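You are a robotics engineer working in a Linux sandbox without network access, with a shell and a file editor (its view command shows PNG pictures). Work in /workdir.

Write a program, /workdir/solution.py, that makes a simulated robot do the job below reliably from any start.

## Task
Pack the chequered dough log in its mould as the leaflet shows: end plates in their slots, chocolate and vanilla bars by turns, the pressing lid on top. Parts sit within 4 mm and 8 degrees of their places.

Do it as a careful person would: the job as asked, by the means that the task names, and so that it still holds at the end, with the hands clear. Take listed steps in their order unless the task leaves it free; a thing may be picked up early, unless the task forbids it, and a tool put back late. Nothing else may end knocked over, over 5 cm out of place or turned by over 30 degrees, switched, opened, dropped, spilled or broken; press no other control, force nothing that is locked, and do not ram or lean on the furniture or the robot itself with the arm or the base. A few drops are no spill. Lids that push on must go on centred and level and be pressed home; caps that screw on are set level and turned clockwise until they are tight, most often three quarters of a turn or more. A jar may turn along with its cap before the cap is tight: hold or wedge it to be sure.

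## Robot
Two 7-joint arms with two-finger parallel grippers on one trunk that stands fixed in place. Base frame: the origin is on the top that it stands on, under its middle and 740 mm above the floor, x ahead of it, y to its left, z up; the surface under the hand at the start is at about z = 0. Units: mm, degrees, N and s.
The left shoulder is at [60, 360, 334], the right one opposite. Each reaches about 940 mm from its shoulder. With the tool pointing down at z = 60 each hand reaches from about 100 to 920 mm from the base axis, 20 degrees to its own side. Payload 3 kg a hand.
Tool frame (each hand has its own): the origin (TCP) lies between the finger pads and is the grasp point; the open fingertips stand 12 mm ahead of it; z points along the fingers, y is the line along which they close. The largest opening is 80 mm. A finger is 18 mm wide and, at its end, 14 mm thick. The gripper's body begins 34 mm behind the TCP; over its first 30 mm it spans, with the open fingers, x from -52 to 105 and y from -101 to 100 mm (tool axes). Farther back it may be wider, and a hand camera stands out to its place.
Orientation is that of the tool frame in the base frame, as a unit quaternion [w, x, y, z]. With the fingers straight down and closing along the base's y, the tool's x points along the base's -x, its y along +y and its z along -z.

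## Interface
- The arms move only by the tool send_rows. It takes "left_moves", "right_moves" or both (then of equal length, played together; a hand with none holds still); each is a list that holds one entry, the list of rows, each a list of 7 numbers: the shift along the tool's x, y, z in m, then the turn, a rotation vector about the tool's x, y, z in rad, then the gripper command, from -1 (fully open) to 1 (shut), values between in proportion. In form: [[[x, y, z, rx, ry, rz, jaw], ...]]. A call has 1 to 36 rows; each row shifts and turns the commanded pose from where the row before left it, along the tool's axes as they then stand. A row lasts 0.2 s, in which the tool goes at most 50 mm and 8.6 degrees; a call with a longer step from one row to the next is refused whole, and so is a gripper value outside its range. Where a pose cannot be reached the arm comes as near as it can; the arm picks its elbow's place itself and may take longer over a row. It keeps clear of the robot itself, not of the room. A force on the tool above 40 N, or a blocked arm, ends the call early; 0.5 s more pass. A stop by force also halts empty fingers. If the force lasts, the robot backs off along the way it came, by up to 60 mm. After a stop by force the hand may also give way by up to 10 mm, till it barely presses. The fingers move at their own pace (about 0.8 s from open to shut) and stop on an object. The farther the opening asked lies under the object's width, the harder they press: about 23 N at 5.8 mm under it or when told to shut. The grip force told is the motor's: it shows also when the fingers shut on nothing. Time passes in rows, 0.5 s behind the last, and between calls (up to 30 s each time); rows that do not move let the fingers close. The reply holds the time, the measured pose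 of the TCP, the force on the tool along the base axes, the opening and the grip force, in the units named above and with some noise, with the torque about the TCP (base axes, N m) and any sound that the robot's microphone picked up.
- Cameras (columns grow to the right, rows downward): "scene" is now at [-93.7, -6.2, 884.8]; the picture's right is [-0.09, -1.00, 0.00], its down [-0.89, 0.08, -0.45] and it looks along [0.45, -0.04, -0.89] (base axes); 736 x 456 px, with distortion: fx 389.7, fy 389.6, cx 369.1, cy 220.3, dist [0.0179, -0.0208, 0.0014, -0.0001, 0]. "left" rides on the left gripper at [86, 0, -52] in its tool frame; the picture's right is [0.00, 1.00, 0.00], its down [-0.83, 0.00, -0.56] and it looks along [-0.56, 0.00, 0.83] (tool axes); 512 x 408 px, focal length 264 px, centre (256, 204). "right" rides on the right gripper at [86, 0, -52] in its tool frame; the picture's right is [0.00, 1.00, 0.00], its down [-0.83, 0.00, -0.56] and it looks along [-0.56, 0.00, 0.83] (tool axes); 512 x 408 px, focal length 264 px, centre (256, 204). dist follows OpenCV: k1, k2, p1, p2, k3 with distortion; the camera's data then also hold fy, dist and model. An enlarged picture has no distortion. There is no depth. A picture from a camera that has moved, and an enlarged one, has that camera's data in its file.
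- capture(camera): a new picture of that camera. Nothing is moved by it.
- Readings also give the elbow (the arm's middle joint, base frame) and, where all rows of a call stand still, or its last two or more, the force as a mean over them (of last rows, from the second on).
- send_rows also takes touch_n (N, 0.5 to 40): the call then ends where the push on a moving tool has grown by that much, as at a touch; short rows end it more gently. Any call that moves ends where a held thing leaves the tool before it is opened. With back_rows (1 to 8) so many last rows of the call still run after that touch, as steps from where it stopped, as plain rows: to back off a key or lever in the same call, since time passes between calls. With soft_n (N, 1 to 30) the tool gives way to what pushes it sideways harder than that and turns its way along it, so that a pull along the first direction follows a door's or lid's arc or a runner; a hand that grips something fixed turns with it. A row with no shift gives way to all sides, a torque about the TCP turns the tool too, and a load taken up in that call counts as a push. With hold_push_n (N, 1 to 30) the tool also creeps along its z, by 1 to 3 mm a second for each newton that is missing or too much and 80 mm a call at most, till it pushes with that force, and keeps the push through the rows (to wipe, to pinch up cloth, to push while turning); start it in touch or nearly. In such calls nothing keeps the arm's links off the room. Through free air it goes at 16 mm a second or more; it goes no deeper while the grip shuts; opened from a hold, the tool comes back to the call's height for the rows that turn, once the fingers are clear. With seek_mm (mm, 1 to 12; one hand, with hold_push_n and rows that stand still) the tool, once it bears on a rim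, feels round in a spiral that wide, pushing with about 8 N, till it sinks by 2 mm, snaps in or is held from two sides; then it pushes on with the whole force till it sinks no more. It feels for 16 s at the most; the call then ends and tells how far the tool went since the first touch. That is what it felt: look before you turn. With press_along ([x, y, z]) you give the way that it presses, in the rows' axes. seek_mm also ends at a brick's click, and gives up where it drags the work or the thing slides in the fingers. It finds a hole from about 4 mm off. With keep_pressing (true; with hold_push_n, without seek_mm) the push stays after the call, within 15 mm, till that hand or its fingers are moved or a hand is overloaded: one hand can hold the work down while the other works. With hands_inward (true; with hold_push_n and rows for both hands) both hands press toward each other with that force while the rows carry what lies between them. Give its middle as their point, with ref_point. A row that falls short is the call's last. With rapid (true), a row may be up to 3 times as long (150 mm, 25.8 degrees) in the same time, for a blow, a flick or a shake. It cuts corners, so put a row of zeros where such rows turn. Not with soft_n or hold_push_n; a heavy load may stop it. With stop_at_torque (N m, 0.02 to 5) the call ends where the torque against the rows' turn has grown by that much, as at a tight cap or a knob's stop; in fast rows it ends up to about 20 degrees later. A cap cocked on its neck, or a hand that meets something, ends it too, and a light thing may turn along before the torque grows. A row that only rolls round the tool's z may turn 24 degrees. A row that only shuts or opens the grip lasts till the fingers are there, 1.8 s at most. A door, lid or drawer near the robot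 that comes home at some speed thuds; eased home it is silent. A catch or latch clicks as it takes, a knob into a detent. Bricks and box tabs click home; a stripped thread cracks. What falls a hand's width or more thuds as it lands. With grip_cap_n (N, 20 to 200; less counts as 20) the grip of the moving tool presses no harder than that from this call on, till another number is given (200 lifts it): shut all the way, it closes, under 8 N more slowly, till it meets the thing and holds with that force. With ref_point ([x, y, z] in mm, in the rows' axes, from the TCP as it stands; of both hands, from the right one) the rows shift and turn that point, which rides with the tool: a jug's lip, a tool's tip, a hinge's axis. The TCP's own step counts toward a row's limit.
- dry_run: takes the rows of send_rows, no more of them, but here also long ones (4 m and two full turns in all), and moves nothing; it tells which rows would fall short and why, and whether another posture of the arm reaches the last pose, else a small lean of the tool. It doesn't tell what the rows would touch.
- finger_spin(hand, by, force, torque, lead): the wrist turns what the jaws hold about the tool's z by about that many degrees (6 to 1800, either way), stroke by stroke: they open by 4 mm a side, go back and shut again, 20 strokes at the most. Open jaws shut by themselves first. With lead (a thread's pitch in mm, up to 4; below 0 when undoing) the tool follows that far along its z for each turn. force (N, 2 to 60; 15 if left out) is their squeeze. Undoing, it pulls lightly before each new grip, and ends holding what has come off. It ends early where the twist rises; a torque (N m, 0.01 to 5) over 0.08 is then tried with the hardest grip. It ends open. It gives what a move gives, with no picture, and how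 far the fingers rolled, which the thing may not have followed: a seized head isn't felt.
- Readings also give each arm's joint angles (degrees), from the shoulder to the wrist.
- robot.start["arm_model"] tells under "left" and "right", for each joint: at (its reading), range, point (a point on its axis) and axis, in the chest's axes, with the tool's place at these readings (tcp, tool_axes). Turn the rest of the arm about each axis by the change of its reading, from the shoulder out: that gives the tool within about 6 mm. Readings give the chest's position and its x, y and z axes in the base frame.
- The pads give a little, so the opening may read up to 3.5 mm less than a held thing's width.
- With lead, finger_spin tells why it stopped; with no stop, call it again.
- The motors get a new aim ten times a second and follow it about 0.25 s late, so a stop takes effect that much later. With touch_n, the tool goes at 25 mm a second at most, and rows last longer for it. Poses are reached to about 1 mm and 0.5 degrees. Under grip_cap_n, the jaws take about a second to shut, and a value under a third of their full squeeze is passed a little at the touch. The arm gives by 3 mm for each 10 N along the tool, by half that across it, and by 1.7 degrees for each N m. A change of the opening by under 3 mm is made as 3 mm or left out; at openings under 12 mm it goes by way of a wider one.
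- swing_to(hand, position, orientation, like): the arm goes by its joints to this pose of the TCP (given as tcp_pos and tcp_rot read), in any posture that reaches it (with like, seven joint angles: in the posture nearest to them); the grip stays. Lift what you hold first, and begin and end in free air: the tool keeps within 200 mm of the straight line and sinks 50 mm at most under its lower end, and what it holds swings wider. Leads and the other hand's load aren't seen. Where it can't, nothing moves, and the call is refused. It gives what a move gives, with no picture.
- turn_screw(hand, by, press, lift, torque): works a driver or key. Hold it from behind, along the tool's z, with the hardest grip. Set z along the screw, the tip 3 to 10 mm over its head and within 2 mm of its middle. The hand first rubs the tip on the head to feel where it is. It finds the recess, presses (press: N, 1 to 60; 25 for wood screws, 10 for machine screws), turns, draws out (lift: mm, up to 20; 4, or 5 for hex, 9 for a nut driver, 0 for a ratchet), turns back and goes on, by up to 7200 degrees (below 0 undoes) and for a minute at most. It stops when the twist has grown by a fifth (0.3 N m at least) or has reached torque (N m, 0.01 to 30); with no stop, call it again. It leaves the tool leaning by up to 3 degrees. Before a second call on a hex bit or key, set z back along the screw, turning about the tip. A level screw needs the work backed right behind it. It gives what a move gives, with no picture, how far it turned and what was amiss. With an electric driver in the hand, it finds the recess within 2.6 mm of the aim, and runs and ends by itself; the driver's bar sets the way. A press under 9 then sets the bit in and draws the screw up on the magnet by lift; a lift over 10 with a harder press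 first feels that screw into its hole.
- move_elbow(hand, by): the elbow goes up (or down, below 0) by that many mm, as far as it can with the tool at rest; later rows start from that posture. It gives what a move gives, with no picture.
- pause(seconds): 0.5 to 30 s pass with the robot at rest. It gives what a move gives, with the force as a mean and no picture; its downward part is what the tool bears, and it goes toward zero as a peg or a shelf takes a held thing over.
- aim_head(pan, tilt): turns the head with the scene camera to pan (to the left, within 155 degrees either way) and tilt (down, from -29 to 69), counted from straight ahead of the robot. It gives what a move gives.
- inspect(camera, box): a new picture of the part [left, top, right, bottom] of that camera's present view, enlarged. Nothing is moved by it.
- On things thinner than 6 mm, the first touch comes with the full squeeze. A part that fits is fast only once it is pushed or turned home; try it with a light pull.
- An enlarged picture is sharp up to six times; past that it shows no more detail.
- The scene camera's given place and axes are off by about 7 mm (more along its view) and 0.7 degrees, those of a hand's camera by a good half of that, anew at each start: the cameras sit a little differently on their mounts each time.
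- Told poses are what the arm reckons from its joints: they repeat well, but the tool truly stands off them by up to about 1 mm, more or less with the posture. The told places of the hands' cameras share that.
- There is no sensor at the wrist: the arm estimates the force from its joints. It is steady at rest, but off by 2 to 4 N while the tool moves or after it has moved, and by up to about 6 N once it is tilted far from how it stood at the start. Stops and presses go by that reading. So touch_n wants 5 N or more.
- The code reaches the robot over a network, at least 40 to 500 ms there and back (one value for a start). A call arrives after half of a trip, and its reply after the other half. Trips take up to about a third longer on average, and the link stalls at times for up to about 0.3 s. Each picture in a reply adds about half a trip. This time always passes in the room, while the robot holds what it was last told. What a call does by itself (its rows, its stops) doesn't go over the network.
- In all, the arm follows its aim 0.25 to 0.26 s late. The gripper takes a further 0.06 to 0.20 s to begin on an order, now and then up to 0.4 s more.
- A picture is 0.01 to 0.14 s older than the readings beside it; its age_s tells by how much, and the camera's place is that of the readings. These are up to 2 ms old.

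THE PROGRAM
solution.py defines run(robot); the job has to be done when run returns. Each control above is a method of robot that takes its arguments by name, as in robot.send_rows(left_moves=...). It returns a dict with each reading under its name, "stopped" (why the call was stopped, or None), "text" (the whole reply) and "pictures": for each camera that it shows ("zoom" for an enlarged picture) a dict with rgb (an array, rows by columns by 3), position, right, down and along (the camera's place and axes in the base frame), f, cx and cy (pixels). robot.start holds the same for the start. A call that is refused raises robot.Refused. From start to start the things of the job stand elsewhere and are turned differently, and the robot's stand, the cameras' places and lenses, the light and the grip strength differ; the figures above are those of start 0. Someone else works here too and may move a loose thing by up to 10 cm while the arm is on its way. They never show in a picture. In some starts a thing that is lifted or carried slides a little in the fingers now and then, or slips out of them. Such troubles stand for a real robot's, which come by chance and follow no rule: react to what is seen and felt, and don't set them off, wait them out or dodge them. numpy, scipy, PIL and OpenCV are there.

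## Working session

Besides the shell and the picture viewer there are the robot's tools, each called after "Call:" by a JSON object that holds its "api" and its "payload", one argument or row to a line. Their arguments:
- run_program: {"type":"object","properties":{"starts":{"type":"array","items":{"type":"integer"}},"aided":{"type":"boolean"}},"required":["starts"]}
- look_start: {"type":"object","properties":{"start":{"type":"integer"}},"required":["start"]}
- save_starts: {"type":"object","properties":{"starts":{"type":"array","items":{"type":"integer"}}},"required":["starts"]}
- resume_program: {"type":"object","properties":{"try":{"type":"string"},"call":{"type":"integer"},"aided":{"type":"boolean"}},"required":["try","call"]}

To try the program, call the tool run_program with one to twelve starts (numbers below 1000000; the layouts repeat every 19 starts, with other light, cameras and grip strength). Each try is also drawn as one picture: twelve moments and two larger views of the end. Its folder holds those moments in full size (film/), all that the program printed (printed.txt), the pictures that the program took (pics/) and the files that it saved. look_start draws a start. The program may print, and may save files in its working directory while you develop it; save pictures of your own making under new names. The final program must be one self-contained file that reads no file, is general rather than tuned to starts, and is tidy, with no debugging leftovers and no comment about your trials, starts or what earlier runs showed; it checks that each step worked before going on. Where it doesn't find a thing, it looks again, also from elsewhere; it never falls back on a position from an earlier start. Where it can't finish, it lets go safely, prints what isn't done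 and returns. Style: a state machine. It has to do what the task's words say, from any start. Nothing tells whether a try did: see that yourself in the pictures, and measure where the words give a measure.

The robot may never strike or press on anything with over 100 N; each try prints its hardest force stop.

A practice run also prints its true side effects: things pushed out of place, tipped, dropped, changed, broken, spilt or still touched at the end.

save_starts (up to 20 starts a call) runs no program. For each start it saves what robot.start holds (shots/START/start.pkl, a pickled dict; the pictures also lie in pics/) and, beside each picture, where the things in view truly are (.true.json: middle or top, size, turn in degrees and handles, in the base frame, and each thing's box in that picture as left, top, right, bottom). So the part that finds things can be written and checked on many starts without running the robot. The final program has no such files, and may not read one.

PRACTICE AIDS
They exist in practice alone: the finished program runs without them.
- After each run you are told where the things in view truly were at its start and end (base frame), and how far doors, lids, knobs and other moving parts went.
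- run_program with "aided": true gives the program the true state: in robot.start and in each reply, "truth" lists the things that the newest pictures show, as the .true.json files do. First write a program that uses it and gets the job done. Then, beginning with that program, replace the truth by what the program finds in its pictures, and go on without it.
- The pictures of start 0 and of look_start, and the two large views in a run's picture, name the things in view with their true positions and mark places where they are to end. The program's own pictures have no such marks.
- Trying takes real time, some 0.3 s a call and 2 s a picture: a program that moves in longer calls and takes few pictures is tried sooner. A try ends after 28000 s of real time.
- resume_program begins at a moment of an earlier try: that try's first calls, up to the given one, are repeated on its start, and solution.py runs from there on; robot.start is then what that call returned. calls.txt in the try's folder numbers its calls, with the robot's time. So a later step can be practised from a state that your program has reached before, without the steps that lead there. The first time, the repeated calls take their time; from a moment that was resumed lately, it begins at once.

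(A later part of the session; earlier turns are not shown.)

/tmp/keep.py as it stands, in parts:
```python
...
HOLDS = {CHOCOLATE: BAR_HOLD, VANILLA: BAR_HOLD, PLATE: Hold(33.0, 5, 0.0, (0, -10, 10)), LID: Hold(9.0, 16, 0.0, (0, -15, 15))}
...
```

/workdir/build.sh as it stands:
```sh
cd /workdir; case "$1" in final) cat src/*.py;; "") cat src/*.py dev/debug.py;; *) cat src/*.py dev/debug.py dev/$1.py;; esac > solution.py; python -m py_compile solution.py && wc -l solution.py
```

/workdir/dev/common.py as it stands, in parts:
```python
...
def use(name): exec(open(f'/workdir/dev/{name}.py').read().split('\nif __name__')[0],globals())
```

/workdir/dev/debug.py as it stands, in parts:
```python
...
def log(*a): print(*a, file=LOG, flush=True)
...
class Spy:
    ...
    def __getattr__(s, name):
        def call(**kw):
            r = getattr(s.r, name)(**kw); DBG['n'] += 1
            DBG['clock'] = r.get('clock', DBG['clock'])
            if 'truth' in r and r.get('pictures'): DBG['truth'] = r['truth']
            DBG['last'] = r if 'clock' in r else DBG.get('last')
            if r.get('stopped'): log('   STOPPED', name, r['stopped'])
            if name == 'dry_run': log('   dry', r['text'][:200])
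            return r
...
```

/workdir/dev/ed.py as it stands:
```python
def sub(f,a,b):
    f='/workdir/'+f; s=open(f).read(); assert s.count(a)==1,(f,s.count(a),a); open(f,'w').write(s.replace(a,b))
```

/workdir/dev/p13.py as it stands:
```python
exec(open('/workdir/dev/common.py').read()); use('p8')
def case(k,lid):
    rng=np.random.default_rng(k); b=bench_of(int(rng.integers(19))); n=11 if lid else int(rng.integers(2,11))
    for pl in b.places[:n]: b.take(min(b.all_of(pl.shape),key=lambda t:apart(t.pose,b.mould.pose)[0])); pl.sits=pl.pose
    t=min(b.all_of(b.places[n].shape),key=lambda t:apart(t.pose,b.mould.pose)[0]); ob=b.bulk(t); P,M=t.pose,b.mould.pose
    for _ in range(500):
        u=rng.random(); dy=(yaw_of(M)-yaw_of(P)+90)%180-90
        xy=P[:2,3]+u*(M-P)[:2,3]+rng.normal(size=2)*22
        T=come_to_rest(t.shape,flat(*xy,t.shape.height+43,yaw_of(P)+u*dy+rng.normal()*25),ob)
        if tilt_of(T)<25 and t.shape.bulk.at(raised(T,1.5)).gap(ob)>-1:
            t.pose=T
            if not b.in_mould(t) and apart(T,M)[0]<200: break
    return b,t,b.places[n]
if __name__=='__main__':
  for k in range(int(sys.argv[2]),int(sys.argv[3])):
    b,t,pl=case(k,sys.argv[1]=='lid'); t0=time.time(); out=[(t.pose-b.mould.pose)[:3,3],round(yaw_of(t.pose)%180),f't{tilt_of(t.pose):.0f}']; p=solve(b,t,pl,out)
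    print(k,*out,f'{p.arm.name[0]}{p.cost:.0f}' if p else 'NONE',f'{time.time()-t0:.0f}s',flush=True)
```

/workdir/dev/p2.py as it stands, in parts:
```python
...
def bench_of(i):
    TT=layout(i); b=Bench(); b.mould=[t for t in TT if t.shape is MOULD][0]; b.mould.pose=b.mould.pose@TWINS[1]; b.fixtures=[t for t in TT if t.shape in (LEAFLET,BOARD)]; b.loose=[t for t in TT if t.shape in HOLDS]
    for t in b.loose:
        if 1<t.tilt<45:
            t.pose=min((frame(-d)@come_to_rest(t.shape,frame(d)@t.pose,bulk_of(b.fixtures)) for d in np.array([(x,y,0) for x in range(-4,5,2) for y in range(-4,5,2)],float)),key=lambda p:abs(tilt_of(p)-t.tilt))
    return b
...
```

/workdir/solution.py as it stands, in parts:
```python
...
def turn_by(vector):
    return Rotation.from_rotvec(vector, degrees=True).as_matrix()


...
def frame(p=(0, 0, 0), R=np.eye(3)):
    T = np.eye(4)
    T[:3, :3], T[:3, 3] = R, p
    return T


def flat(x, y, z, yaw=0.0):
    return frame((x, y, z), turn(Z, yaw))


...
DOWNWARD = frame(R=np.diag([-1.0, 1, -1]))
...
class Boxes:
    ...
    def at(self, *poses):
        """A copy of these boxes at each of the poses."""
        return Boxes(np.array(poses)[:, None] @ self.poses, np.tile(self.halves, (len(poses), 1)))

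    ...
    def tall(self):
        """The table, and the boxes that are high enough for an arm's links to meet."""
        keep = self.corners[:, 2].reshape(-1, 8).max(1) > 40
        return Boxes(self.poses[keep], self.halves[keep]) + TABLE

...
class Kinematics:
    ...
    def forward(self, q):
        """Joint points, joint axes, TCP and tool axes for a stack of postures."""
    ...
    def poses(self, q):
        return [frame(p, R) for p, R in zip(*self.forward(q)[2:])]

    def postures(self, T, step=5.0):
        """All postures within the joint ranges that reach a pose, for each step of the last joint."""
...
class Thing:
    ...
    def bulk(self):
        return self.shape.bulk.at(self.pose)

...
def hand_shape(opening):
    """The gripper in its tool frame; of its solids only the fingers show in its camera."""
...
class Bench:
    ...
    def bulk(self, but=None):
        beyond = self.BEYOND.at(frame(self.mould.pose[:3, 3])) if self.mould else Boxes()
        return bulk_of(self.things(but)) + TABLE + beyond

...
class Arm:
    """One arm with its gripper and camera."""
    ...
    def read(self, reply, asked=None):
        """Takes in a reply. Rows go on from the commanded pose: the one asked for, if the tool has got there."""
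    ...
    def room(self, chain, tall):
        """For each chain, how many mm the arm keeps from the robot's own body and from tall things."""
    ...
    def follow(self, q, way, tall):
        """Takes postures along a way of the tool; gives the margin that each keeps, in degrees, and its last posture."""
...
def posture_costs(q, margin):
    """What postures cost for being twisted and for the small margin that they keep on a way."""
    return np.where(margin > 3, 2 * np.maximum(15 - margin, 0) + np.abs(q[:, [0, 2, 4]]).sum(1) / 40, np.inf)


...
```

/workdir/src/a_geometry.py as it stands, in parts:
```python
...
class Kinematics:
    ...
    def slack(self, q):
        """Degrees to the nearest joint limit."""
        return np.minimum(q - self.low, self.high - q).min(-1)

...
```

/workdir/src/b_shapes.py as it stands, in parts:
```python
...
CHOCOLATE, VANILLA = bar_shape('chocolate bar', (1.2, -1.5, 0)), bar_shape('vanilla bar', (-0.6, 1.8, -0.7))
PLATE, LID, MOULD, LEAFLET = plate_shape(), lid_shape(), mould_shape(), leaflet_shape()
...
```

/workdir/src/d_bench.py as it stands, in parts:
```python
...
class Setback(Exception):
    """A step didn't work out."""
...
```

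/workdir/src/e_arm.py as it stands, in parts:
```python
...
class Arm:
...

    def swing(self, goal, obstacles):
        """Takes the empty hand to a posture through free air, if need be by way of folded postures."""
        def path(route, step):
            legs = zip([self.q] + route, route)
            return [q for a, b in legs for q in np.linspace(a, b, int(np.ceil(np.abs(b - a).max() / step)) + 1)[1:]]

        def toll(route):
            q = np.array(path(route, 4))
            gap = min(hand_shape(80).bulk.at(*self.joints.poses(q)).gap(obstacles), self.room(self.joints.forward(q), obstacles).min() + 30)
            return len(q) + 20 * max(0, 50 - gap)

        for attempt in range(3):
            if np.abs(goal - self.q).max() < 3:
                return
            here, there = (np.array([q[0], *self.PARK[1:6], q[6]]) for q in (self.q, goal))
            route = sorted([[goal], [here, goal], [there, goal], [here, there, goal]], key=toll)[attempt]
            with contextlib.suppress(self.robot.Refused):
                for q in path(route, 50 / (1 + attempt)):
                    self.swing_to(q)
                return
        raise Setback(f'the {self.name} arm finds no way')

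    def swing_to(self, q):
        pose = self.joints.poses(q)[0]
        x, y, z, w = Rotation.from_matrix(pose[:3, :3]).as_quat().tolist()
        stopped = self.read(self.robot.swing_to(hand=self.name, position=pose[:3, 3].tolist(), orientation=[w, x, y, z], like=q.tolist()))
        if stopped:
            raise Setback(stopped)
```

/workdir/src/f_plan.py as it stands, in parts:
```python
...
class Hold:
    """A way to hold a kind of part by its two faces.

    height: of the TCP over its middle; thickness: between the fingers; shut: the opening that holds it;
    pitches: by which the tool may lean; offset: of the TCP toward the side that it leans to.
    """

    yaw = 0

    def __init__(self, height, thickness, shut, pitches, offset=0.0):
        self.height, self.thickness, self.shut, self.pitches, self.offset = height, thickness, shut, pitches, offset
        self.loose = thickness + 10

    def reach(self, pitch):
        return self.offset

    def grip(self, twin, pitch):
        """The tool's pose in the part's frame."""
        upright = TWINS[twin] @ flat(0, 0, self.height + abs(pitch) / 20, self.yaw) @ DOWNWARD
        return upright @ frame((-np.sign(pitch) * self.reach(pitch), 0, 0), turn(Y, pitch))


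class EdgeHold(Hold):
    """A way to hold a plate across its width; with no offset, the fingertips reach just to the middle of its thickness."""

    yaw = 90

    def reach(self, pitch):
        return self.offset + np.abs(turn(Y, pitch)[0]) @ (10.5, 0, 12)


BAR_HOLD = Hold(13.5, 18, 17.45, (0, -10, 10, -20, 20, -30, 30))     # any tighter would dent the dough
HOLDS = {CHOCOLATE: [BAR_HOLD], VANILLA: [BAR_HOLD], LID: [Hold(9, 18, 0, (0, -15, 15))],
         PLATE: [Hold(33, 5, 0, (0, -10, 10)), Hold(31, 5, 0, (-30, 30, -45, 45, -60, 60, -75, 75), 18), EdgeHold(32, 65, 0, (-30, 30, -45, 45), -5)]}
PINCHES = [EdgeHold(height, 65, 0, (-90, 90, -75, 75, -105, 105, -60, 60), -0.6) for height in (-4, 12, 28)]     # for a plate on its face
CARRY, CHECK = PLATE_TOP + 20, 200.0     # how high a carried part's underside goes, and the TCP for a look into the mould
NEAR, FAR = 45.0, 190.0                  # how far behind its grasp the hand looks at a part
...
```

```bash
cd /workdir; cat dev/p13_lid.out; cp dev/solution_038.py solution.py
cat > dev/k2.py <<'E'
exec(open('/workdir/dev/common.py').read()); use('p2')
def path(q0,route,step):
    return [q for a,b in zip([q0]+route,route) for q in np.linspace(a,b,int(np.ceil(np.abs(b-a).max()/step))+1)[1:]]
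def gap(arm,q0,route,ob):
    q=np.array(path(q0,route,4))
    return min(hand_shape(80).bulk.at(*arm.joints.poses(q)).gap(ob),arm.room(arm.joints.forward(q),ob).min()+30),len(q)
def posture(rng,arm,ob):
    while 1:
        T=flat(rng.uniform(190,520),rng.uniform(-450,450),rng.uniform(150,230),rng.uniform(0,360))@frame(R=turn_by(rng.normal(size=3)*(15,15,0)))@DOWNWARD
        q=arm.joints.postures(T)
        if not len(q) or hand_shape(80).bulk.at(T).gap(ob)<25: continue
        m=arm.follow(q,[T],ob.tall())[0]; c=posture_costs(q,m)+rng.random(len(q))*6
        if c.min()<40: return q[c.argmin()]
rng=np.random.default_rng(1); res=[]
for k in range(150):
    b=bench_of(k%19)
    for pl in b.places[:2]: pl.sits=pl.pose
    ob=b.bulk(); arm=arms[k%2]; q0=posture(rng,arm,ob); goal=Arm.PARK if k%3 else posture(rng,arm,ob)
    here,there=(np.array([q[0],*Arm.PARK[1:6],q[6]]) for q in (q0,goal))
    t0=time.time(); base=[gap(arm,q0,r,ob)[0] for r in ([goal],[here,goal],[there,goal],[here,there,goal])]; t1=time.time()-t0
    ends=min(gap(arm,q+.1,[q],ob)[0] for q in (q0,goal))
    if max(base)<min(ends-5,40):
        W=np.random.default_rng(0).uniform(-.1,1.1,size=(40,2,7)); t0=time.time()
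        g=[gap(arm,q0,[q0+w[0]*(here-q0),goal+w[1]*(there-goal),goal],ob)[0] for w in W]
        print(k,q0,goal,np.array(base),f'ends {ends:.0f} rand',np.sort(g)[::-1][:4],f'{t1:.2f} {time.time()-t0:.1f}s',flush=True)
E
export OMP_NUM_THREADS=1 OPENBLAS_NUM_THREADS=1; python dev/k2.py
```

```text
0 [  54. -170.   28.] 136 t0 r2 0s
1 [  20. -131.   34.] 139 t6 r13 0s
2 [  43. -171.   28.] 89 t0 r2 0s
3 [  66. -140.   26.] 29 t9 Pl3/0>[421. -21.] NONE 9s
4 [  34. -116.   29.] 14 t21 Pl9/12>[443. -56.] r12 2s
5 [  37. -123.   34.] 149 t7 r12 0s
6 [  45. -144.   27.] 155 t12 r16 0s
7 [  44. -148.   33.] 79 t5 r2 0s
8 [  48. -141.   25.] 43 t7 Pl3/0>[469. -43.] NONE 7s
9 [   8. -135.   26.] 177 t11 Pl8/0>[ 418. -187.] NONE 4s
10 [  43. -134.   25.] 20 t9 Pl8/0>[ 479. -160.] r8 4s
11 [  33. -156.   28.] 46 t0 Pr28/42>[ 453. -254.] r2 4s
12 [  45. -161.   28.] 146 t0 r8 0s
13 [   8. -186.   28.] 136 t0 r5 0s
14 [ -15. -177.   28.] 84 t0 l10 0s
15 [ -10. -187.   28.] 89 t0 r11 0s
16 [  42. -151.   28.] 165 t12 Pr28/42>[ 394. -168.] r9 4s
17 [  52. -175.   28.] 155 t0 r4 0s
18 [  48. -155.   27.] 127 t8 r2 0s
19 [  72. -175.   28.] 150 t0 r4 0s
20 [  70. -177.   28.] 143 t0 r2 0s
21 [  78. -127.   28.] 81 t9 r11 0s
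22 [  32. -155.   28.] 61 t0 r19 0s
23 [  16. -132.   34.] 128 t5 r7 0s
24 [  23. -114.   29.] 2 t21 Pr18/25>[293. -17.] l5 5s
25 [  62. -180.   28.] 76 t0 r4 0s
26 [  66. -152.   26.] 146 t9 r2 0s
27 [  54. -178.   28.] 165 t0 r3 0s
28 [  53. -141.   33.] 144 t11 l10 0s
29 [  34. -164.   28.] 109 t0 r2 0s
30 [  21. -144.   33.] 81 t5 r17 0s
31 [  42. -158.   28.] 43 t0 r32 0s
32 [ 114. -118.   23.] 132 t10 NONE 0s
33 [  80. -109.   23.] 76 t5 Pr15/25>[473. -12.] NONE 12s
34 [  67. -143.   26.] 156 t9 r3 0s
35 [  20. -145.   33.] 138 t11 r17 0s
36 [  73. -168.   28.] 1 t0 r12 0s
37 [  32. -161.   28.] 39 t0 Pr17/25>[ 446. -365.] r7 4s
38 [  51. -135.   28.] 34 t0 Pl3/0>[479. -46.] r13 7s
39 [  33. -124.   33.] 25 t11 Pl20/25>[ 494. -132.] r4 4s
40 [   9. -168.   28.] 31 t0 Pr3/0>[ 319. -154.] l7 4s
41 [  71. -170.   28.] 155 t0 r3 0s
42 [  75. -142.   33.] 135 t11 r16 0s
43 [  47. -117.   33.] 28 t18 Pl13/12>[429. -34.] r6 7s
44 [  78. -149.   28.] 12 t15 r38 0s
45 [  21. -142.   33.] 85 t5 r2 0s
46 [  38. -177.   28.] 160 t0 r12 0s
47 [  35. -156.   28.] 144 t10 r12 0s
48 [   7. -152.   33.] 72 t5 l10 0s
49 [  29. -175.   28.] 11 t0 r35 0s
50 [  26. -133.   25.] 17 t10 Pl3/0>[ 463. -163.] r11 4s
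51 [  34. -117.   33.] 12 t11 Pl13/12>[473.  -2.] r7 2s
52 [  46. -186.   28.] 36 t0 r6 0s
53 [  67. -141.   27.] 20 t11 NONE 7s
54 [  40. -153.   28.] 163 t0 r13 0s
55 [  52. -182.   28.] 66 t0 r6 0s
56 [  70. -182.   28.] 95 t0 r5 0s
57 [  37. -190.   28.] 171 t0 r19 0s
58 [  57. -177.   28.] 5 t0 Pl4/0>[ 417. -124.] r3 6s
59 [  62. -172.   28.] 76 t0 r5 0s
13 [ -45.   66.   96.  156.  -83.   49. -124.] [  0. -45.   0. 115.   0. 110.   0.] [-31. -24. -31. -24.] ends 60 rand [60. 58. 49. 48.] 0.03 0.4s
15 [ 21.   7.  12. 134. -21.  43.  71.] [ 56.  68.  10.  49.   2.  24. -34.] [-27.  17.   3.   3.] ends 36 rand [42. 42. 41. 40.] 0.03 0.4s
16 [ 75.  48. -11.  78. -16.  32. -69.] [  0. -45.   0. 115.   0. 110.   0.] [30. -1. 30. -1.] ends 60 rand [60. 60. 60. 60.] 0.01 0.2s
19 [ -44.   13.  106.  156.   12.   22. -109.] [  0. -45.   0. 115.   0. 110.   0.] [25. 28. 25. 28.] ends 60 rand [60. 60. 60. 60.] 0.03 0.3s
51 [124. -78. -79. 164. -80.  90. -29.] [-67.  85. 100. 160. -78. 105.  26.] [-13. -38.  32.  27.] ends 60 rand [60. 60. 60. 60.] 0.04 0.6s
80 [  -1.   61.   62.   94.  -29.   51. -189.] [  0. -45.   0. 115.   0. 110.   0.] [21. 22. 21. 22.] ends 49 rand [60. 60. 60. 58.] 0.03 0.4s
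83 [ -21.   48.   87.  138.  -78.   60. -174.] [  0. -45.   0. 115.   0. 110.   0.] [6. 9. 6. 9.] ends 60 rand [60. 60. 60. 60.] 0.04 0.4s
93 [-27.  34.  80. 130. -24.  64.  96.] [107.  30. -74. 134.  32.  38. 101.] [-57.   7. -60. -27.] ends 37 rand [37. 37. 37. 37.] 0.04 0.4s
101 [  80.   66.  -19.   35.   10.   82. -114.] [  0. -45.   0. 115.   0. 110.   0.] [ 20. -30.  20. -30.] ends 60 rand [60. 60. 60. 60.] 0.02 0.2s
120 [  78.   60.   -9.   50.   -6.   69. -154.] [-65.  78. 101. 164. -77.  96. -54.] [-119.  -30.  -67.  -30.] ends 37 rand [32.  6. -2. -8.] 0.04 0.5s
```

```bash
cd /workdir; python - <<'E'
exec(open('dev/ed.py').read())
s=open('src/e_arm.py').read()
a=s.index("    def swing(self, goal, obstacles):"); b=s.index("    def swing_to(self, q):")
s=s[:a]+'''    def path(self, route, step):
        """Postures in even steps from the present one through those of a route."""
        legs = zip([self.q] + route, route)
        return [q for a, b in legs for q in np.linspace(a, b, int(np.ceil(np.abs(b - a).max() / step)) + 1)[1:]]

    def routes(self, goal, obstacles, straight):
        """The clear routes to a posture, the best first: straight there, or by way of more or less folded postures."""
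        def gap(q):
            hand = hand_shape(80).bulk.at(*self.joints.poses(q))
            return min(hand.gap(obstacles), self.room(self.joints.forward(q), obstacles).min() + 30, 50)

        if straight and gap(self.path([goal], 4)) == 50:
            return [[goal]]
        here, there = (np.array([q[0], *self.PARK[1:6], q[6]]) - q for q in (self.q, goal))
        shares = [*itertools.product((0, 1), repeat=2), *np.random.default_rng(0).uniform(-0.1, 1.1, (40, 2, 7))]
        routes = [[self.q + a * here, goal + b * there, goal] for a, b in shares]
        routes = [(route, gap(self.path(route, 4))) for route in routes if self.joints.slack(np.array(route[:2])).min() > -1]
        least = min(gap([self.q, goal]) - 3, 12)
        return [route for route, room in sorted(routes, key=lambda r: 10 * len(self.path(r[0], 50)) - 20 * r[1]) if room > least]

    def swing(self, goal, obstacles):
        """Takes the empty hand to a posture through free air."""
        for attempt in range(3):
            if np.abs(goal - self.q).max() < 3:
                return
            for route in self.routes(goal, obstacles, attempt == 0)[attempt:attempt + 1]:
                with contextlib.suppress(self.robot.Refused):
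                    for q in self.path(route, 50 / (1 + attempt)):
                        self.swing_to(q)
                    return
        raise Setback(f'the {self.name} arm finds no way')

'''+s[b:]
open('src/e_arm.py','w').write(s)
sub('src/f_plan.py','''    pitches: by which the tool may lean; offset: of the TCP toward the side that it leans to.
    """

    yaw = 0

    def __init__(self, height, thickness, shut, pitches, offset=0.0):
        self.height, self.thickness, self.shut, self.pitches, self.offset = height, thickness, shut, pitches, offset
        self.loose = thickness + 10
''','''    pitches: by which the tool may lean; offset: of the TCP toward the side that it leans to; yaw: of the tool on the part.
    """

    def __init__(self, height, thickness, shut, pitches, offset=0.0, yaw=0):
        self.height, self.thickness, self.shut, self.pitches, self.offset = height, thickness, shut, pitches, offset
        self.loose, self.yaw = thickness + 10, yaw
''')
sub('src/f_plan.py','''    yaw = 90

    def reach''','''    def __init__(self, height, pitches, offset):
        super().__init__(height, 65, 0, pitches, offset, 90)

    def reach''')
sub('src/f_plan.py','''HOLDS = {CHOCOLATE: [BAR_HOLD], VANILLA: [BAR_HOLD], LID: [Hold(9, 18, 0, (0, -15, 15))],
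         PLATE: [Hold(33, 5, 0, (0, -10, 10)), Hold(31, 5, 0, (-30, 30, -45, 45, -60, 60, -75, 75), 18), EdgeHold(32, 65, 0, (-30, 30, -45, 45), -5)]}
PINCHES = [EdgeHold(height, 65, 0, (-90, 90, -75, 75, -105, 105, -60, 60), -0.6) for height in (-4, 12, 28)]''','''HOLDS = {CHOCOLATE: [BAR_HOLD], VANILLA: [BAR_HOLD],
         LID: [Hold(9, 18, 0, (0, -15, 15, -30, 30)), Hold(10, 60, 0, (0, -15, 15, -30, 30), yaw=90)],
         PLATE: [Hold(33, 5, 0, (0, -10, 10)), Hold(31, 5, 0, (-30, 30, -45, 45, -60, 60, -75, 75), 18), EdgeHold(32, (-30, 30, -45, 45), -5)]}
PINCHES = [EdgeHold(height, (-90, 90, -75, 75, -105, 105, -60, 60), -0.6) for height in (-4, 12, 28)]''')
E
export OMP_NUM_THREADS=1 OPENBLAS_NUM_THREADS=1
(python dev/p13.py bar 0 80 > dev/p13_bar.out 2>&1 &) ; python dev/p13.py lid 0 150 | awk '/NONE|>/' ; cat dev/p13_bar.out | awk '/NONE|>/'
```

```text
2 [-100.   47.    9.] 124 t0 Dr9/0>[194.  99.] r9 11s
7 [ -63. -150.   19.] 133 t12 Dl5/15>[ 280. -114.] l11 7s
8 [-93.  94.   9.] 110 t0 Dr2/0>[240. 103.] r10 6s
10 [-42.  67.  95.] 84 t0 Dl4/0>[238.  24.] r8 4s
16 [ -18. -149.   28.] 87 t13 Dr6/15>[263. -98.] l10 8s
25 [ -89. -140.   16.] 131 t7 Dl2/0>[ 177. -103.] l8 9s
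```

```bash
cd /workdir; export OMP_NUM_THREADS=1 OPENBLAS_NUM_THREADS=1; python dev/p13.py lid 0 150 | awk '{c=$(NF-1); sub(/^[rl]/,"",c); if (c+0>22 || c=="NONE") print}'; sleep 20; wc -l dev/p13_bar.out; cat dev/p13_bar.out | awk '/NONE|>/'
```

```text
9 [   8. -135.   26.] 177 t11 r32 1s
32 [ 114. -118.   23.] 132 t10 r41 1s
74 [  60. -130.   25.] 26 t8 r24 0s
90 [ 108. -123.   24.] 163 t10 r25 0s
109 [  26. -130.   23.] 3 t11 r24 1s
132 [  15. -159.   28.] 141 t10 r24 0s
137 [  30. -125.   23.] 175 t11 r27 1s
70 dev/p13_bar.out
2 [-100.   47.    9.] 124 t0 Dr9/0>[194.  99.] r9 11s
7 [ -63. -150.   19.] 133 t12 Dl5/15>[ 280. -114.] l11 7s
8 [-93.  94.   9.] 110 t0 Dr2/0>[240. 103.] r10 6s
10 [-42.  67.  95.] 84 t0 Dl4/0>[238.  24.] r8 4s
16 [ -18. -149.   28.] 87 t13 Dr6/15>[263. -98.] l10 8s
25 [ -89. -140.   16.] 131 t7 Dl2/0>[ 177. -103.] l8 9s
29 [-66.  85.   9.] 82 t0 Dr3/0>[317. 234.] r10 8s
31 [-43. 128.  15.] 59 t7 Dr2/0>[298. 186.] r12 4s
33 [ -45. -136.   15.] 10 t14 Dl9/15>[234. -70.] l4 7s
35 [ -10. -111.    9.] 173 t0 Pl24/25>[ 459. -173.] r3 15s
36 [ -47. -151.   19.] 1 t0 Dl2/0>[273. -52.] l8 6s
44 [-76. -92.   9.] 152 t0 Dl2/0>[ 250. -119.] l9 6s
45 [ -62. -121.   15.] 122 t7 Dl6/15>[253. -75.] l8 4s
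48 [ -48. -174.   24.] 175 t5 Dl2/0>[ 328. -254.] l10 6s
53 [-35. 170.  32.] 53 t19 Dl6/0>[446. 135.] l3 9s
62 [ -50. -142.   19.] 126 t0 Dl4/0>[ 291. -203.] l11 4s
64 [ 27. 150.  19.] 144 t0 Dr2/0>[371. 220.] r12 5s
```

```bash
cd /workdir; cat dev/only.py dev/keep.py; cat dev/p13_bar.out | awk '/NONE/'; wc -l dev/p13_bar.out
python - <<'E'
exec(open('dev/ed.py').read())
sub('dev/debug.py','''            r = getattr(s.r, name)(**kw); DBG['n'] += 1
''','''            try: r = getattr(s.r, name)(**kw)
            except s.Refused as e: log('   REFUSED', name, str(e)[:200], kw if name == 'swing_to' else ''); raise
            DBG['n'] += 1
''')
E
cat > dev/endhold.py <<'E'
# practice harness: the lid is taken by the ends of its handle
HOLDS[LID] = HOLDS[LID][1:]
E
sh build.sh endhold
```

```text
_choose = Job.choose
def choose(self):
    b = self.bench
    if len(b.places) > 1 and not b.shortfall():
        t = min((q for q in b.loose if q.shape in SQUEEZED), key=lambda q: min(np.linalg.norm((q.pose[:3, 3] - a.shoulder)[:2]) for a in self.arms))
        b.fixtures += [q for q in b.loose if q is not t and q.shape not in SQUEEZED or q.shape is not t.shape]
        b.loose = [t]; b.places = [b.places[2]]; b.places[0].shape = t.shape
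        Bench.all_of = lambda s, shape: [q for q in (s.loose if shape in HOLDS else s.fixtures) if q.shape is shape]
        b.fixtures += [q for q in ALL if q is not t and q not in b.fixtures]
    return _choose(self)
ALL = []
def choose2(self):
    if len(self.bench.places) > 1: ALL[:] = self.bench.loose
    return choose(self)
choose2.__name__ = 'choose'; Job.choose = choose2

def run(robot):
    import re
    job = Job(Spy(robot)); job.park(); arm = job.arms[0]; out = []
    high = TABLE + Boxes.spanning(((150, 700), (-700, 700), (0, 110)))
    for ang, yaw, lean in itertools.product((-50, -20, 10, 45), range(0, 360, 45), (0, 20)):
        d = turn(Z, ang) @ X; c = arm.shoulder * (1, 1, 0)
        R = turn(np.cross(Z, d), lean) @ turn(Z, ang + yaw) @ DOWNWARD[:3, :3]
        way = [frame(c + 300 * d + 200 * Z, R), frame(c + 300 * d + 22 * Z, R)] + [frame(c + r * d + 22 * Z, R) for r in range(290, 90, -8)]
        q = arm.joints.postures(way[0]); m = arm.follow(q, way[:2] + [way[14]], TABLE)[0] if len(q) else []
        if not len(q) or m.max() < 2: continue
        try: arm.swing(q[np.argmin(posture_costs(q, m + 3))], high)
        except Exception as e: log(ang, yaw, lean, e); continue
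        t = robot.dry_run(right_moves=[arm.rows(way)])['text']
        out.append((ang, yaw, lean, arm.q, way, t)); log(ang, yaw, lean, arm.q.round(), re.sub(r'(, \d+)+', '..', t)[:200])
    pickle.dump(out, open('keep.pkl', 'wb')); job.park()
70 [ -33. -127.   15.] 157 t11 NONE 14s
75 dev/p13_bar.out
1857 solution.py
```

Call:
{"api": "run_program", "payload": {
  "starts": [114,115,116,117,118,119,120,121],
  "aided": true
}}

```text
start 114: the program ran to its end; ended at 796 s after 487 calls; force stops 0; side effects: none; picture: runs/040_start114/film.png
truly, at the start (base frame, mm): chocolate dough bar middle [262.0, 254.0, 19.0], turned -74.0 degrees; vanilla dough bar middle [292.0, -94.0, 19.0], turned -18.0 degrees; chocolate dough bar middle [319.0, 328.0, 19.0], turned -94.0 degrees; vanilla dough bar middle [274.0, -172.0, 19.0], turned -4.0 degrees; chocolate dough bar middle [372.0, 232.0, 19.0], turned -180.0 degrees; vanilla dough bar middle [271.0, -226.0, 19.0], turned -4.0 degrees; chocolate dough bar middle [419.0, 321.0, 19.0], turned -94.0 degrees; vanilla dough bar middle [259.0, -312.0, 19.0], turned 88.0 degrees; chocolate dough bar middle [488.0, 198.0, 18.0], turned 99.0 degrees; end plate middle [379.0, -261.0, 51.0], turned -94.0 degrees; end plate middle [439.0, -265.0, 51.0], turned -94.0 degrees; pressing lid middle [418.0, -175.0, 28.0], turned 167.0 degrees; leaflet middle [656.0, 74.0, 133.0], turned -91.0 degrees; log mould middle [370.0, 50.0, 43.0], turned -90.0 degrees; mould parts board middle [342.0, -203.0, 12.0], turned -94.0 degrees; dough bar board middle [369.0, 324.0, 5.0], turned -94.0 degrees
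truly, at the end (base frame, mm): chocolate dough bar middle [351.0, 51.0, 65.0], turned -90.0 degrees; vanilla dough bar middle [351.0, 49.0, 47.0], turned -90.0 degrees; chocolate dough bar middle [389.0, 49.0, 29.0], turned -90.0 degrees; chocolate dough bar middle [351.0, 50.0, 29.0], turned 90.0 degrees; end plate middle [371.0, -15.0, 61.0], turned 0.0 degrees; end plate middle [370.0, 114.0, 61.0], turned 0.0 degrees; pressing lid middle [371.0, 50.0, 92.0], turned -90.0 degrees
setback in grasp: stopped in row 3 (right hand): the held thing left the tool; the commanded pose is now the measured one
the log is packed

start 115: the program ran to its end; ended at 670 s after 420 calls; force stops 0; side effects: none; picture: runs/040_start115/film.png
truly, at the start (base frame, mm): chocolate dough bar middle [220.0, 239.0, 18.0], turned 108.0 degrees; vanilla dough bar middle [261.0, -195.0, 18.0], turned -73.0 degrees; chocolate dough bar middle [303.0, 222.0, 19.0], turned -95.0 degrees; vanilla dough bar middle [305.0, -285.0, 19.0], turned -3.0 degrees; chocolate dough bar middle [365.0, 269.0, 19.0], turned -102.0 degrees; vanilla dough bar middle [302.0, -339.0, 19.0], turned -3.0 degrees; chocolate dough bar middle [403.0, 212.0, 19.0], turned -95.0 degrees; vanilla dough bar middle [322.0, -422.0, 19.0], turned -177.0 degrees; chocolate dough bar middle [471.0, 280.0, 19.0], turned 79.0 degrees; end plate middle [411.0, -373.0, 51.0], turned -93.0 degrees; end plate middle [471.0, -376.0, 51.0], turned -93.0 degrees; pressing lid middle [445.0, -265.0, 28.0], turned -3.0 degrees; leaflet middle [642.0, 10.0, 133.0], turned -86.0 degrees; dough bar board middle [353.0, 217.0, 5.0], turned -95.0 degrees; log mould middle [370.0, -50.0, 43.0], turned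 -90.0 degrees; mould parts board middle [374.0, -316.0, 12.0], turned -93.0 degrees
truly, at the end (base frame, mm): chocolate dough bar middle [351.0, -49.0, 65.0], turned 90.0 degrees; vanilla dough bar middle [352.0, -51.0, 47.0], turned -90.0 degrees; chocolate dough bar middle [353.0, -51.0, 29.0], turned -90.0 degrees; chocolate dough bar middle [389.0, -51.0, 29.0], turned -90.0 degrees; end plate middle [371.0, -114.0, 61.0], turned 0.0 degrees; end plate middle [371.0, 15.0, 61.0], turned -179.0 degrees; pressing lid middle [371.0, -50.0, 92.0], turned -90.0 degrees
the log is packed

start 116: the program ran to its end; ended at 803 s after 534 calls; force stops 0; side effects: none; picture: runs/040_start116/film.png
truly, at the start (base frame, mm): chocolate dough bar middle [270.0, 112.0, 9.0], turned -176.0 degrees; vanilla dough bar middle [222.0, -207.0, 19.0], turned -166.0 degrees; chocolate dough bar middle [304.0, 244.0, 19.0], turned -84.0 degrees; vanilla dough bar middle [289.0, -280.0, 19.0], turned 3.0 degrees; chocolate dough bar middle [353.0, 249.0, 19.0], turned -84.0 degrees; vanilla dough bar middle [291.0, -334.0, 19.0], turned 3.0 degrees; chocolate dough bar middle [384.0, 270.0, 19.0], turned -84.0 degrees; vanilla dough bar middle [222.0, -423.0, 9.0], turned -90.0 degrees; chocolate dough bar middle [462.0, 260.0, 19.0], turned -84.0 degrees; end plate middle [402.0, -357.0, 51.0], turned -87.0 degrees; end plate middle [462.0, -354.0, 51.0], turned -87.0 degrees; pressing lid middle [400.0, -227.0, 28.0], turned 95.0 degrees; leaflet middle [639.0, -43.0, 133.0], turned -96.0 degrees; mould parts board middle [360.0, -304.0, 12.0], turned -87.0 degrees; log mould middle [370.0, -50.0, 43.0], turned -90.0 degrees; barrel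 cap middle [360.0, -610.0, 13.0], turned -90.0 degrees
truly, at the end (base frame, mm): vanilla dough bar middle [351.0, -50.0, 47.0], turned 90.0 degrees; chocolate dough bar middle [351.0, -50.0, 29.0], turned -90.0 degrees; chocolate dough bar middle [351.0, -50.0, 65.0], turned -90.0 degrees; chocolate dough bar middle [388.0, -51.0, 29.0], turned 90.0 degrees; end plate middle [370.0, -114.0, 61.0], turned 0.0 degrees; end plate middle [369.0, 14.0, 61.0], turned 0.0 degrees; pressing lid middle [371.0, -50.0, 92.0], turned 90.0 degrees
the log is packed

start 117: the program ran to its end; ended at 1119 s after 729 calls; force stops 0; side effects: none; picture: runs/040_start117/film.png
truly, at the start (base frame, mm): chocolate dough bar middle [204.0, 248.0, 9.0], turned -106.0 degrees; vanilla dough bar middle [255.0, -296.0, 18.0], turned 81.0 degrees; chocolate dough bar middle [297.0, 142.0, 19.0], turned -97.0 degrees; vanilla dough bar middle [306.0, -386.0, 19.0], turned 1.0 degrees; chocolate dough bar middle [346.0, 136.0, 19.0], turned -97.0 degrees; vanilla dough bar middle [307.0, -440.0, 19.0], turned 1.0 degrees; chocolate dough bar middle [396.0, 130.0, 19.0], turned -97.0 degrees; vanilla dough bar middle [308.0, -493.0, 19.0], turned 1.0 degrees; chocolate dough bar middle [402.0, 22.0, 19.0], turned -28.0 degrees; end plate middle [418.0, -465.0, 51.0], turned -89.0 degrees; end plate middle [478.0, -464.0, 51.0], turned -89.0 degrees; pressing lid middle [443.0, -354.0, 28.0], turned 1.0 degrees; leaflet middle [635.0, -212.0, 133.0], turned -92.0 degrees; mould parts board middle [376.0, -411.0, 12.0], turned -89.0 degrees; log mould middle [370.0, -150.0, 43.0], turned -90.0 degrees
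truly, at the end (base frame, mm): chocolate dough bar middle [351.0, -149.0, 65.0], turned -90.0 degrees; chocolate dough bar middle [352.0, -150.0, 29.0], turned -90.0 degrees; vanilla dough bar middle [352.0, -149.0, 47.0], turned -90.0 degrees; end plate middle [369.0, -215.0, 61.0], turned 0.0 degrees; end plate middle [371.0, -85.0, 61.0], turned -180.0 degrees; pressing lid middle [369.0, -150.0, 92.0], turned 90.0 degrees
setback in grasp: stopped in row 3 (right hand): the held thing left the tool; the commanded pose is now the measured one
setback in bring: the pressing lid does not keep still in the fingers
setback in lower: stopped in row 1 (right hand): the force on the tool changed by as much as was asked; the commanded pose now lies on the row's line, as far along as the tool got
the log is packed

start 118: the program ran to its end; ended at 721 s after 507 calls; force stops 0; side effects: none; picture: runs/040_start118/film.png
truly, at the start (base frame, mm): chocolate dough bar middle [223.0, 182.0, 18.0], turned 91.0 degrees; vanilla dough bar middle [253.0, -107.0, 19.0], turned 172.0 degrees; chocolate dough bar middle [285.0, 294.0, 19.0], turned -121.0 degrees; vanilla dough bar middle [281.0, -175.0, 19.0], turned 6.0 degrees; chocolate dough bar middle [350.0, 306.0, 19.0], turned -89.0 degrees; vanilla dough bar middle [286.0, -229.0, 19.0], turned 6.0 degrees; chocolate dough bar middle [392.0, 227.0, 19.0], turned 94.0 degrees; vanilla dough bar middle [228.0, -329.0, 17.0], turned -138.0 degrees; chocolate dough bar middle [485.0, 327.0, 18.0], turned -131.0 degrees; end plate middle [398.0, -246.0, 51.0], turned -84.0 degrees; end plate middle [458.0, -240.0, 51.0], turned -84.0 degrees; pressing lid middle [416.0, -134.0, 28.0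], turned 6.0 degrees; leaflet middle [646.0, 25.0, 133.0], turned -92.0 degrees; mould parts board middle [353.0, -195.0, 12.0], turned -84.0 degrees; dough bar board middle [350.0, 306.0, 5.0], turned -89.0 degrees; log mould middle [370.0, 50.0, 43.0], turned -90.0 degrees
truly, at the end (base frame, mm): chocolate dough bar middle [351.0, 51.0, 65.0], turned -90.0 degrees; vanilla dough bar middle [351.0, 50.0, 47.0], turned -90.0 degrees; chocolate dough bar middle [351.0, 50.0, 29.0], turned 91.0 degrees; chocolate dough bar middle [389.0, 50.0, 29.0], turned 90.0 degrees; end plate middle [371.0, -15.0, 61.0], turned 0.0 degrees; end plate middle [369.0, 114.0, 61.0], turned 0.0 degrees; pressing lid middle [369.0, 51.0, 92.0], turned 90.0 degrees
setback in lower: stopped in row 3 (right hand): the force on the tool changed by as much as was asked; the commanded pose now lies on the row's line, as far along as the tool got
setback in close_in: the chocolate bar is no longer where it was
setback in grasp: the chocolate bar has slipped
the log is packed

start 119: the program ran to its end; ended at 942 s after 499 calls; force stops 0; side effects: none; picture: runs/040_start119/film.png
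truly, at the start (base frame, mm): chocolate dough bar middle [265.0, 209.0, 19.0], turned 3.0 degrees; vanilla dough bar middle [221.0, -124.0, 19.0], turned -30.0 degrees; chocolate dough bar middle [308.0, 305.0, 19.0], turned -84.0 degrees; vanilla dough bar middle [293.0, -186.0, 19.0], turned 9.0 degrees; chocolate dough bar middle [358.0, 310.0, 19.0], turned -84.0 degrees; vanilla dough bar middle [301.0, -239.0, 19.0], turned 9.0 degrees; chocolate dough bar middle [408.0, 315.0, 19.0], turned -84.0 degrees; vanilla dough bar middle [309.0, -291.0, 19.0], turned 9.0 degrees; chocolate dough bar middle [488.0, 270.0, 19.0], turned -90.0 degrees; end plate middle [414.0, -250.0, 51.0], turned -81.0 degrees; end plate middle [474.0, -241.0, 51.0], turned -81.0 degrees; pressing lid middle [425.0, -137.0, 28.0], turned 9.0 degrees; mould parts board middle [366.0, -202.0, 12.0], turned -81.0 degrees; leaflet middle [652.0, 97.0, 133.0], turned -92.0 degrees; dough bar board middle [358.0, 310.0, 5.0], turned -84.0 degrees; log mould middle [370.0, 50.0, 43.0], turned -90.0 degrees
truly, at the end (base frame, mm): chocolate dough bar middle [351.0, 51.0, 29.0], turned -90.0 degrees; chocolate dough bar middle [371.0, 50.0, 47.0], turned -90.0 degrees; vanilla dough bar middle [352.0, 50.0, 47.0], turned -90.0 degrees; chocolate dough bar middle [388.0, 49.0, 65.0], turned -90.0 degrees; vanilla dough bar middle [370.0, 50.0, 65.0], turned -90.0 degrees; chocolate dough bar middle [529.0, 249.0, 9.0], turned -97.0 degrees; end plate middle [370.0, -14.0, 61.0], turned -1.0 degrees; end plate middle [369.0, 115.0, 61.0], turned 0.0 degrees; pressing lid middle [425.0, -137.0, 28.0], turned 9.0 degrees
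not done: bar 3 of layer 3, pressing lid

start 120: the program ran to its end; ended at 651 s after 459 calls; force stops 0; side effects: none; picture: runs/040_start120/film.png
truly, at the start (base frame, mm): chocolate dough bar middle [253.0, 272.0, 19.0], turned 100.0 degrees; vanilla dough bar middle [276.0, -248.0, 19.0], turned 6.0 degrees; chocolate dough bar middle [309.0, 243.0, 19.0], turned -84.0 degrees; vanilla dough bar middle [282.0, -300.0, 19.0], turned 6.0 degrees; chocolate dough bar middle [358.0, 248.0, 19.0], turned -84.0 degrees; vanilla dough bar middle [255.0, -352.0, 19.0], turned -2.0 degrees; chocolate dough bar middle [408.0, 253.0, 19.0], turned -84.0 degrees; vanilla dough bar middle [294.0, -407.0, 19.0], turned 6.0 degrees; chocolate dough bar middle [476.0, 239.0, 19.0], turned 94.0 degrees; end plate middle [401.0, -369.0, 51.0], turned -84.0 degrees; end plate middle [460.0, -363.0, 51.0], turned -84.0 degrees; pressing lid middle [401.0, -255.0, 28.0], turned 86.0 degrees; leaflet middle [615.0, -85.0, 133.0], turned -90.0 degrees; mould parts board middle [355.0, -319.0, 12.0], turned -84.0 degrees; log mould middle [370.0, -50.0, 43.0], turned -90.0 degrees; dough bar board middle [358.0, 248.0, 5.0], turned -84.0 degrees
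truly, at the end (base frame, mm): chocolate dough bar middle [351.0, -49.0, 65.0], turned -90.0 degrees; vanilla dough bar middle [351.0, -51.0, 47.0], turned 90.0 degrees; chocolate dough bar middle [351.0, -51.0, 29.0], turned -90.0 degrees; chocolate dough bar middle [388.0, -51.0, 29.0], turned -90.0 degrees; end plate middle [370.0, -114.0, 61.0], turned 0.0 degrees; end plate middle [369.0, 14.0, 61.0], turned 0.0 degrees; pressing lid middle [371.0, -50.0, 92.0], turned 90.0 degrees
setback in grasp: stopped in row 3 (right hand): the held thing left the tool; the commanded pose is now the measured one
setback in approach: the left arm finds no way
the log is packed

start 121: the program ran to its end; ended at 718 s after 479 calls; force stops 0; side effects: none; picture: runs/040_start121/film.png
truly, at the start (base frame, mm): chocolate dough bar middle [267.0, 395.0, 19.0], turned -93.0 degrees; vanilla dough bar middle [297.0, -79.0, 19.0], turned 2.0 degrees; chocolate dough bar middle [317.0, 393.0, 19.0], turned -93.0 degrees; vanilla dough bar middle [299.0, -132.0, 19.0], turned 2.0 degrees; chocolate dough bar middle [367.0, 390.0, 19.0], turned -93.0 degrees; vanilla dough bar middle [274.0, -190.0, 19.0], turned -175.0 degrees; chocolate dough bar middle [433.0, 405.0, 19.0], turned -118.0 degrees; vanilla dough bar middle [280.0, -268.0, 19.0], turned -128.0 degrees; chocolate dough bar middle [512.0, 263.0, 9.0], turned -104.0 degrees; end plate middle [412.0, -210.0, 51.0], turned -88.0 degrees; end plate middle [472.0, -208.0, 51.0], turned -88.0 degrees; pressing lid middle [436.0, -99.0, 28.0], turned 2.0 degrees; dough bar board middle [367.0, 390.0, 5.0], turned -93.0 degrees; leaflet middle [654.0, 65.0, 133.0], turned -93.0 degrees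; log mould middle [370.0, 100.0, 43.0], turned -90.0 degrees; mould parts board middle [370.0, -157.0, 12.0], turned -88.0 degrees
truly, at the end (base frame, mm): chocolate dough bar middle [352.0, 99.0, 65.0], turned 90.0 degrees; chocolate dough bar middle [351.0, 100.0, 29.0], turned -90.0 degrees; vanilla dough bar middle [352.0, 99.0, 47.0], turned 90.0 degrees; chocolate dough bar middle [389.0, 99.0, 29.0], turned 90.0 degrees; chocolate dough bar middle [389.0, 98.0, 65.0], turned 90.0 degrees; end plate middle [370.0, 35.0, 61.0], turned 0.0 degrees; end plate middle [369.0, 164.0, 61.0], turned 0.0 degrees; pressing lid middle [369.0, 100.0, 92.0], turned 90.0 degrees
the log is packed
```

```bash
cd /workdir; grep -n "^[a-z]\|plan \|!!\|STOPPED\|REFUSED" runs/040_start119/log.txt | awk 'NR>1' | tail -120 | cut -c1-200 | head -70
```

```text
154:check #115 t=205 cpu=42 bar 1 of layer 1
159:choose #119 t=208 cpu=43 bar 1 of layer 1
160:choose #119 t=208 cpu=43 bar 1 of layer 1
161:   plan left [ 220.2 -123.7   18.5] cost 9 [  0.    0.   13.5   0.    0.  180. ] 28 0
162:approach #119 t=208 cpu=43 bar 2 of layer 1
173:close_in #127 t=221 cpu=45 bar 2 of layer 1
177:grasp #130 t=225 cpu=45 bar 2 of layer 1
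184:bring #136 t=234 cpu=45 bar 2 of layer 1
189:lower #139 t=239 cpu=46 bar 2 of layer 1
197:check #146 t=252 cpu=46 bar 2 of layer 1
202:choose #150 t=255 cpu=47 bar 2 of layer 1
203:choose #150 t=255 cpu=47 bar 2 of layer 1
204:   plan right [306.6 306.   19. ] cost 15 [ 0.   0.  13.5  0.   0.   0. ] 28 0
205:approach #150 t=255 cpu=47 bar 3 of layer 1
215:close_in #158 t=270 cpu=48 bar 3 of layer 1
219:grasp #161 t=273 cpu=48 bar 3 of layer 1
226:bring #167 t=282 cpu=49 bar 3 of layer 1
231:lower #170 t=287 cpu=49 bar 3 of layer 1
239:check #177 t=298 cpu=49 bar 3 of layer 1
244:choose #181 t=302 cpu=50 bar 3 of layer 1
245:choose #181 t=302 cpu=50 bar 3 of layer 1
246:   plan left [ 291.1 -186.6   18.9] cost 8 [ 0.   0.  13.5  0.   0.   0. ] 28 0
247:approach #181 t=302 cpu=50 bar 1 of layer 2
256:close_in #189 t=315 cpu=52 bar 1 of layer 2
260:grasp #192 t=319 cpu=52 bar 1 of layer 2
267:bring #198 t=328 cpu=52 bar 1 of layer 2
272:lower #201 t=333 cpu=54 bar 1 of layer 2
280:check #208 t=346 cpu=54 bar 1 of layer 2
285:choose #212 t=350 cpu=55 bar 1 of layer 2
286:choose #212 t=350 cpu=55 bar 1 of layer 2
287:   plan right [357.1 311.1  19. ] cost 14 [ 0.   0.  13.5  0.   0.   0. ] 28 0
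288:approach #212 t=350 cpu=56 bar 2 of layer 2
296:close_in #220 t=364 cpu=56 bar 2 of layer 2
300:grasp #223 t=367 cpu=57 bar 2 of layer 2
307:bring #229 t=376 cpu=57 bar 2 of layer 2
312:lower #232 t=381 cpu=57 bar 2 of layer 2
320:check #239 t=392 cpu=57 bar 2 of layer 2
325:choose #243 t=395 cpu=57 bar 2 of layer 2
326:choose #243 t=395 cpu=57 bar 2 of layer 2
327:   plan left [ 299.1 -240.1   18.9] cost 14 [ 0.   0.  13.5  0.   0.   0. ] 28 0
328:approach #243 t=395 cpu=57 bar 3 of layer 2
336:close_in #251 t=407 cpu=58 bar 3 of layer 2
340:grasp #254 t=411 cpu=58 bar 3 of layer 2
347:bring #260 t=419 cpu=59 bar 3 of layer 2
352:lower #263 t=425 cpu=59 bar 3 of layer 2
360:check #270 t=436 cpu=59 bar 3 of layer 2
365:choose #274 t=440 cpu=60 bar 3 of layer 2
366:choose #274 t=440 cpu=60 bar 3 of layer 2
367:   plan left [406.9 316.5  19. ] cost 16 [  0.    0.   13.5   0.    0.  180. ] 28 0
368:approach #274 t=440 cpu=60 bar 1 of layer 3
377:close_in #280 t=448 cpu=61 bar 1 of layer 3
381:grasp #283 t=452 cpu=61 bar 1 of layer 3
388:bring #289 t=460 cpu=62 bar 1 of layer 3
393:lower #292 t=467 cpu=63 bar 1 of layer 3
401:check #299 t=479 cpu=63 bar 1 of layer 3
406:choose #303 t=482 cpu=64 bar 1 of layer 3
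407:choose #303 t=482 cpu=64 bar 1 of layer 3
408:   plan left [ 309.1 -291.4   18.9] cost 15 [ 0.   0.  13.5  0.   0.   0. ] 28 0
409:approach #303 t=482 cpu=64 bar 2 of layer 3
417:close_in #310 t=493 cpu=65 bar 2 of layer 3
421:grasp #313 t=496 cpu=65 bar 2 of layer 3
428:bring #319 t=504 cpu=65 bar 2 of layer 3
433:lower #322 t=510 cpu=67 bar 2 of layer 3
441:check #329 t=522 cpu=67 bar 2 of layer 3
446:choose #333 t=525 cpu=67 bar 2 of layer 3
447:choose #333 t=525 cpu=67 bar 2 of layer 3
448:   plan right [484.9 269.2  19. ] cost 13 Drag [429.8 234.1  19.   -0.    0.   59.8] 180 (-15, 0) 35.0
449:approach #333 t=525 cpu=73 bar 3 of layer 3
457:close_in #343 t=548 cpu=74 bar 3 of layer 3
461:nudge #346 t=551 cpu=74 bar 3 of layer 3
```

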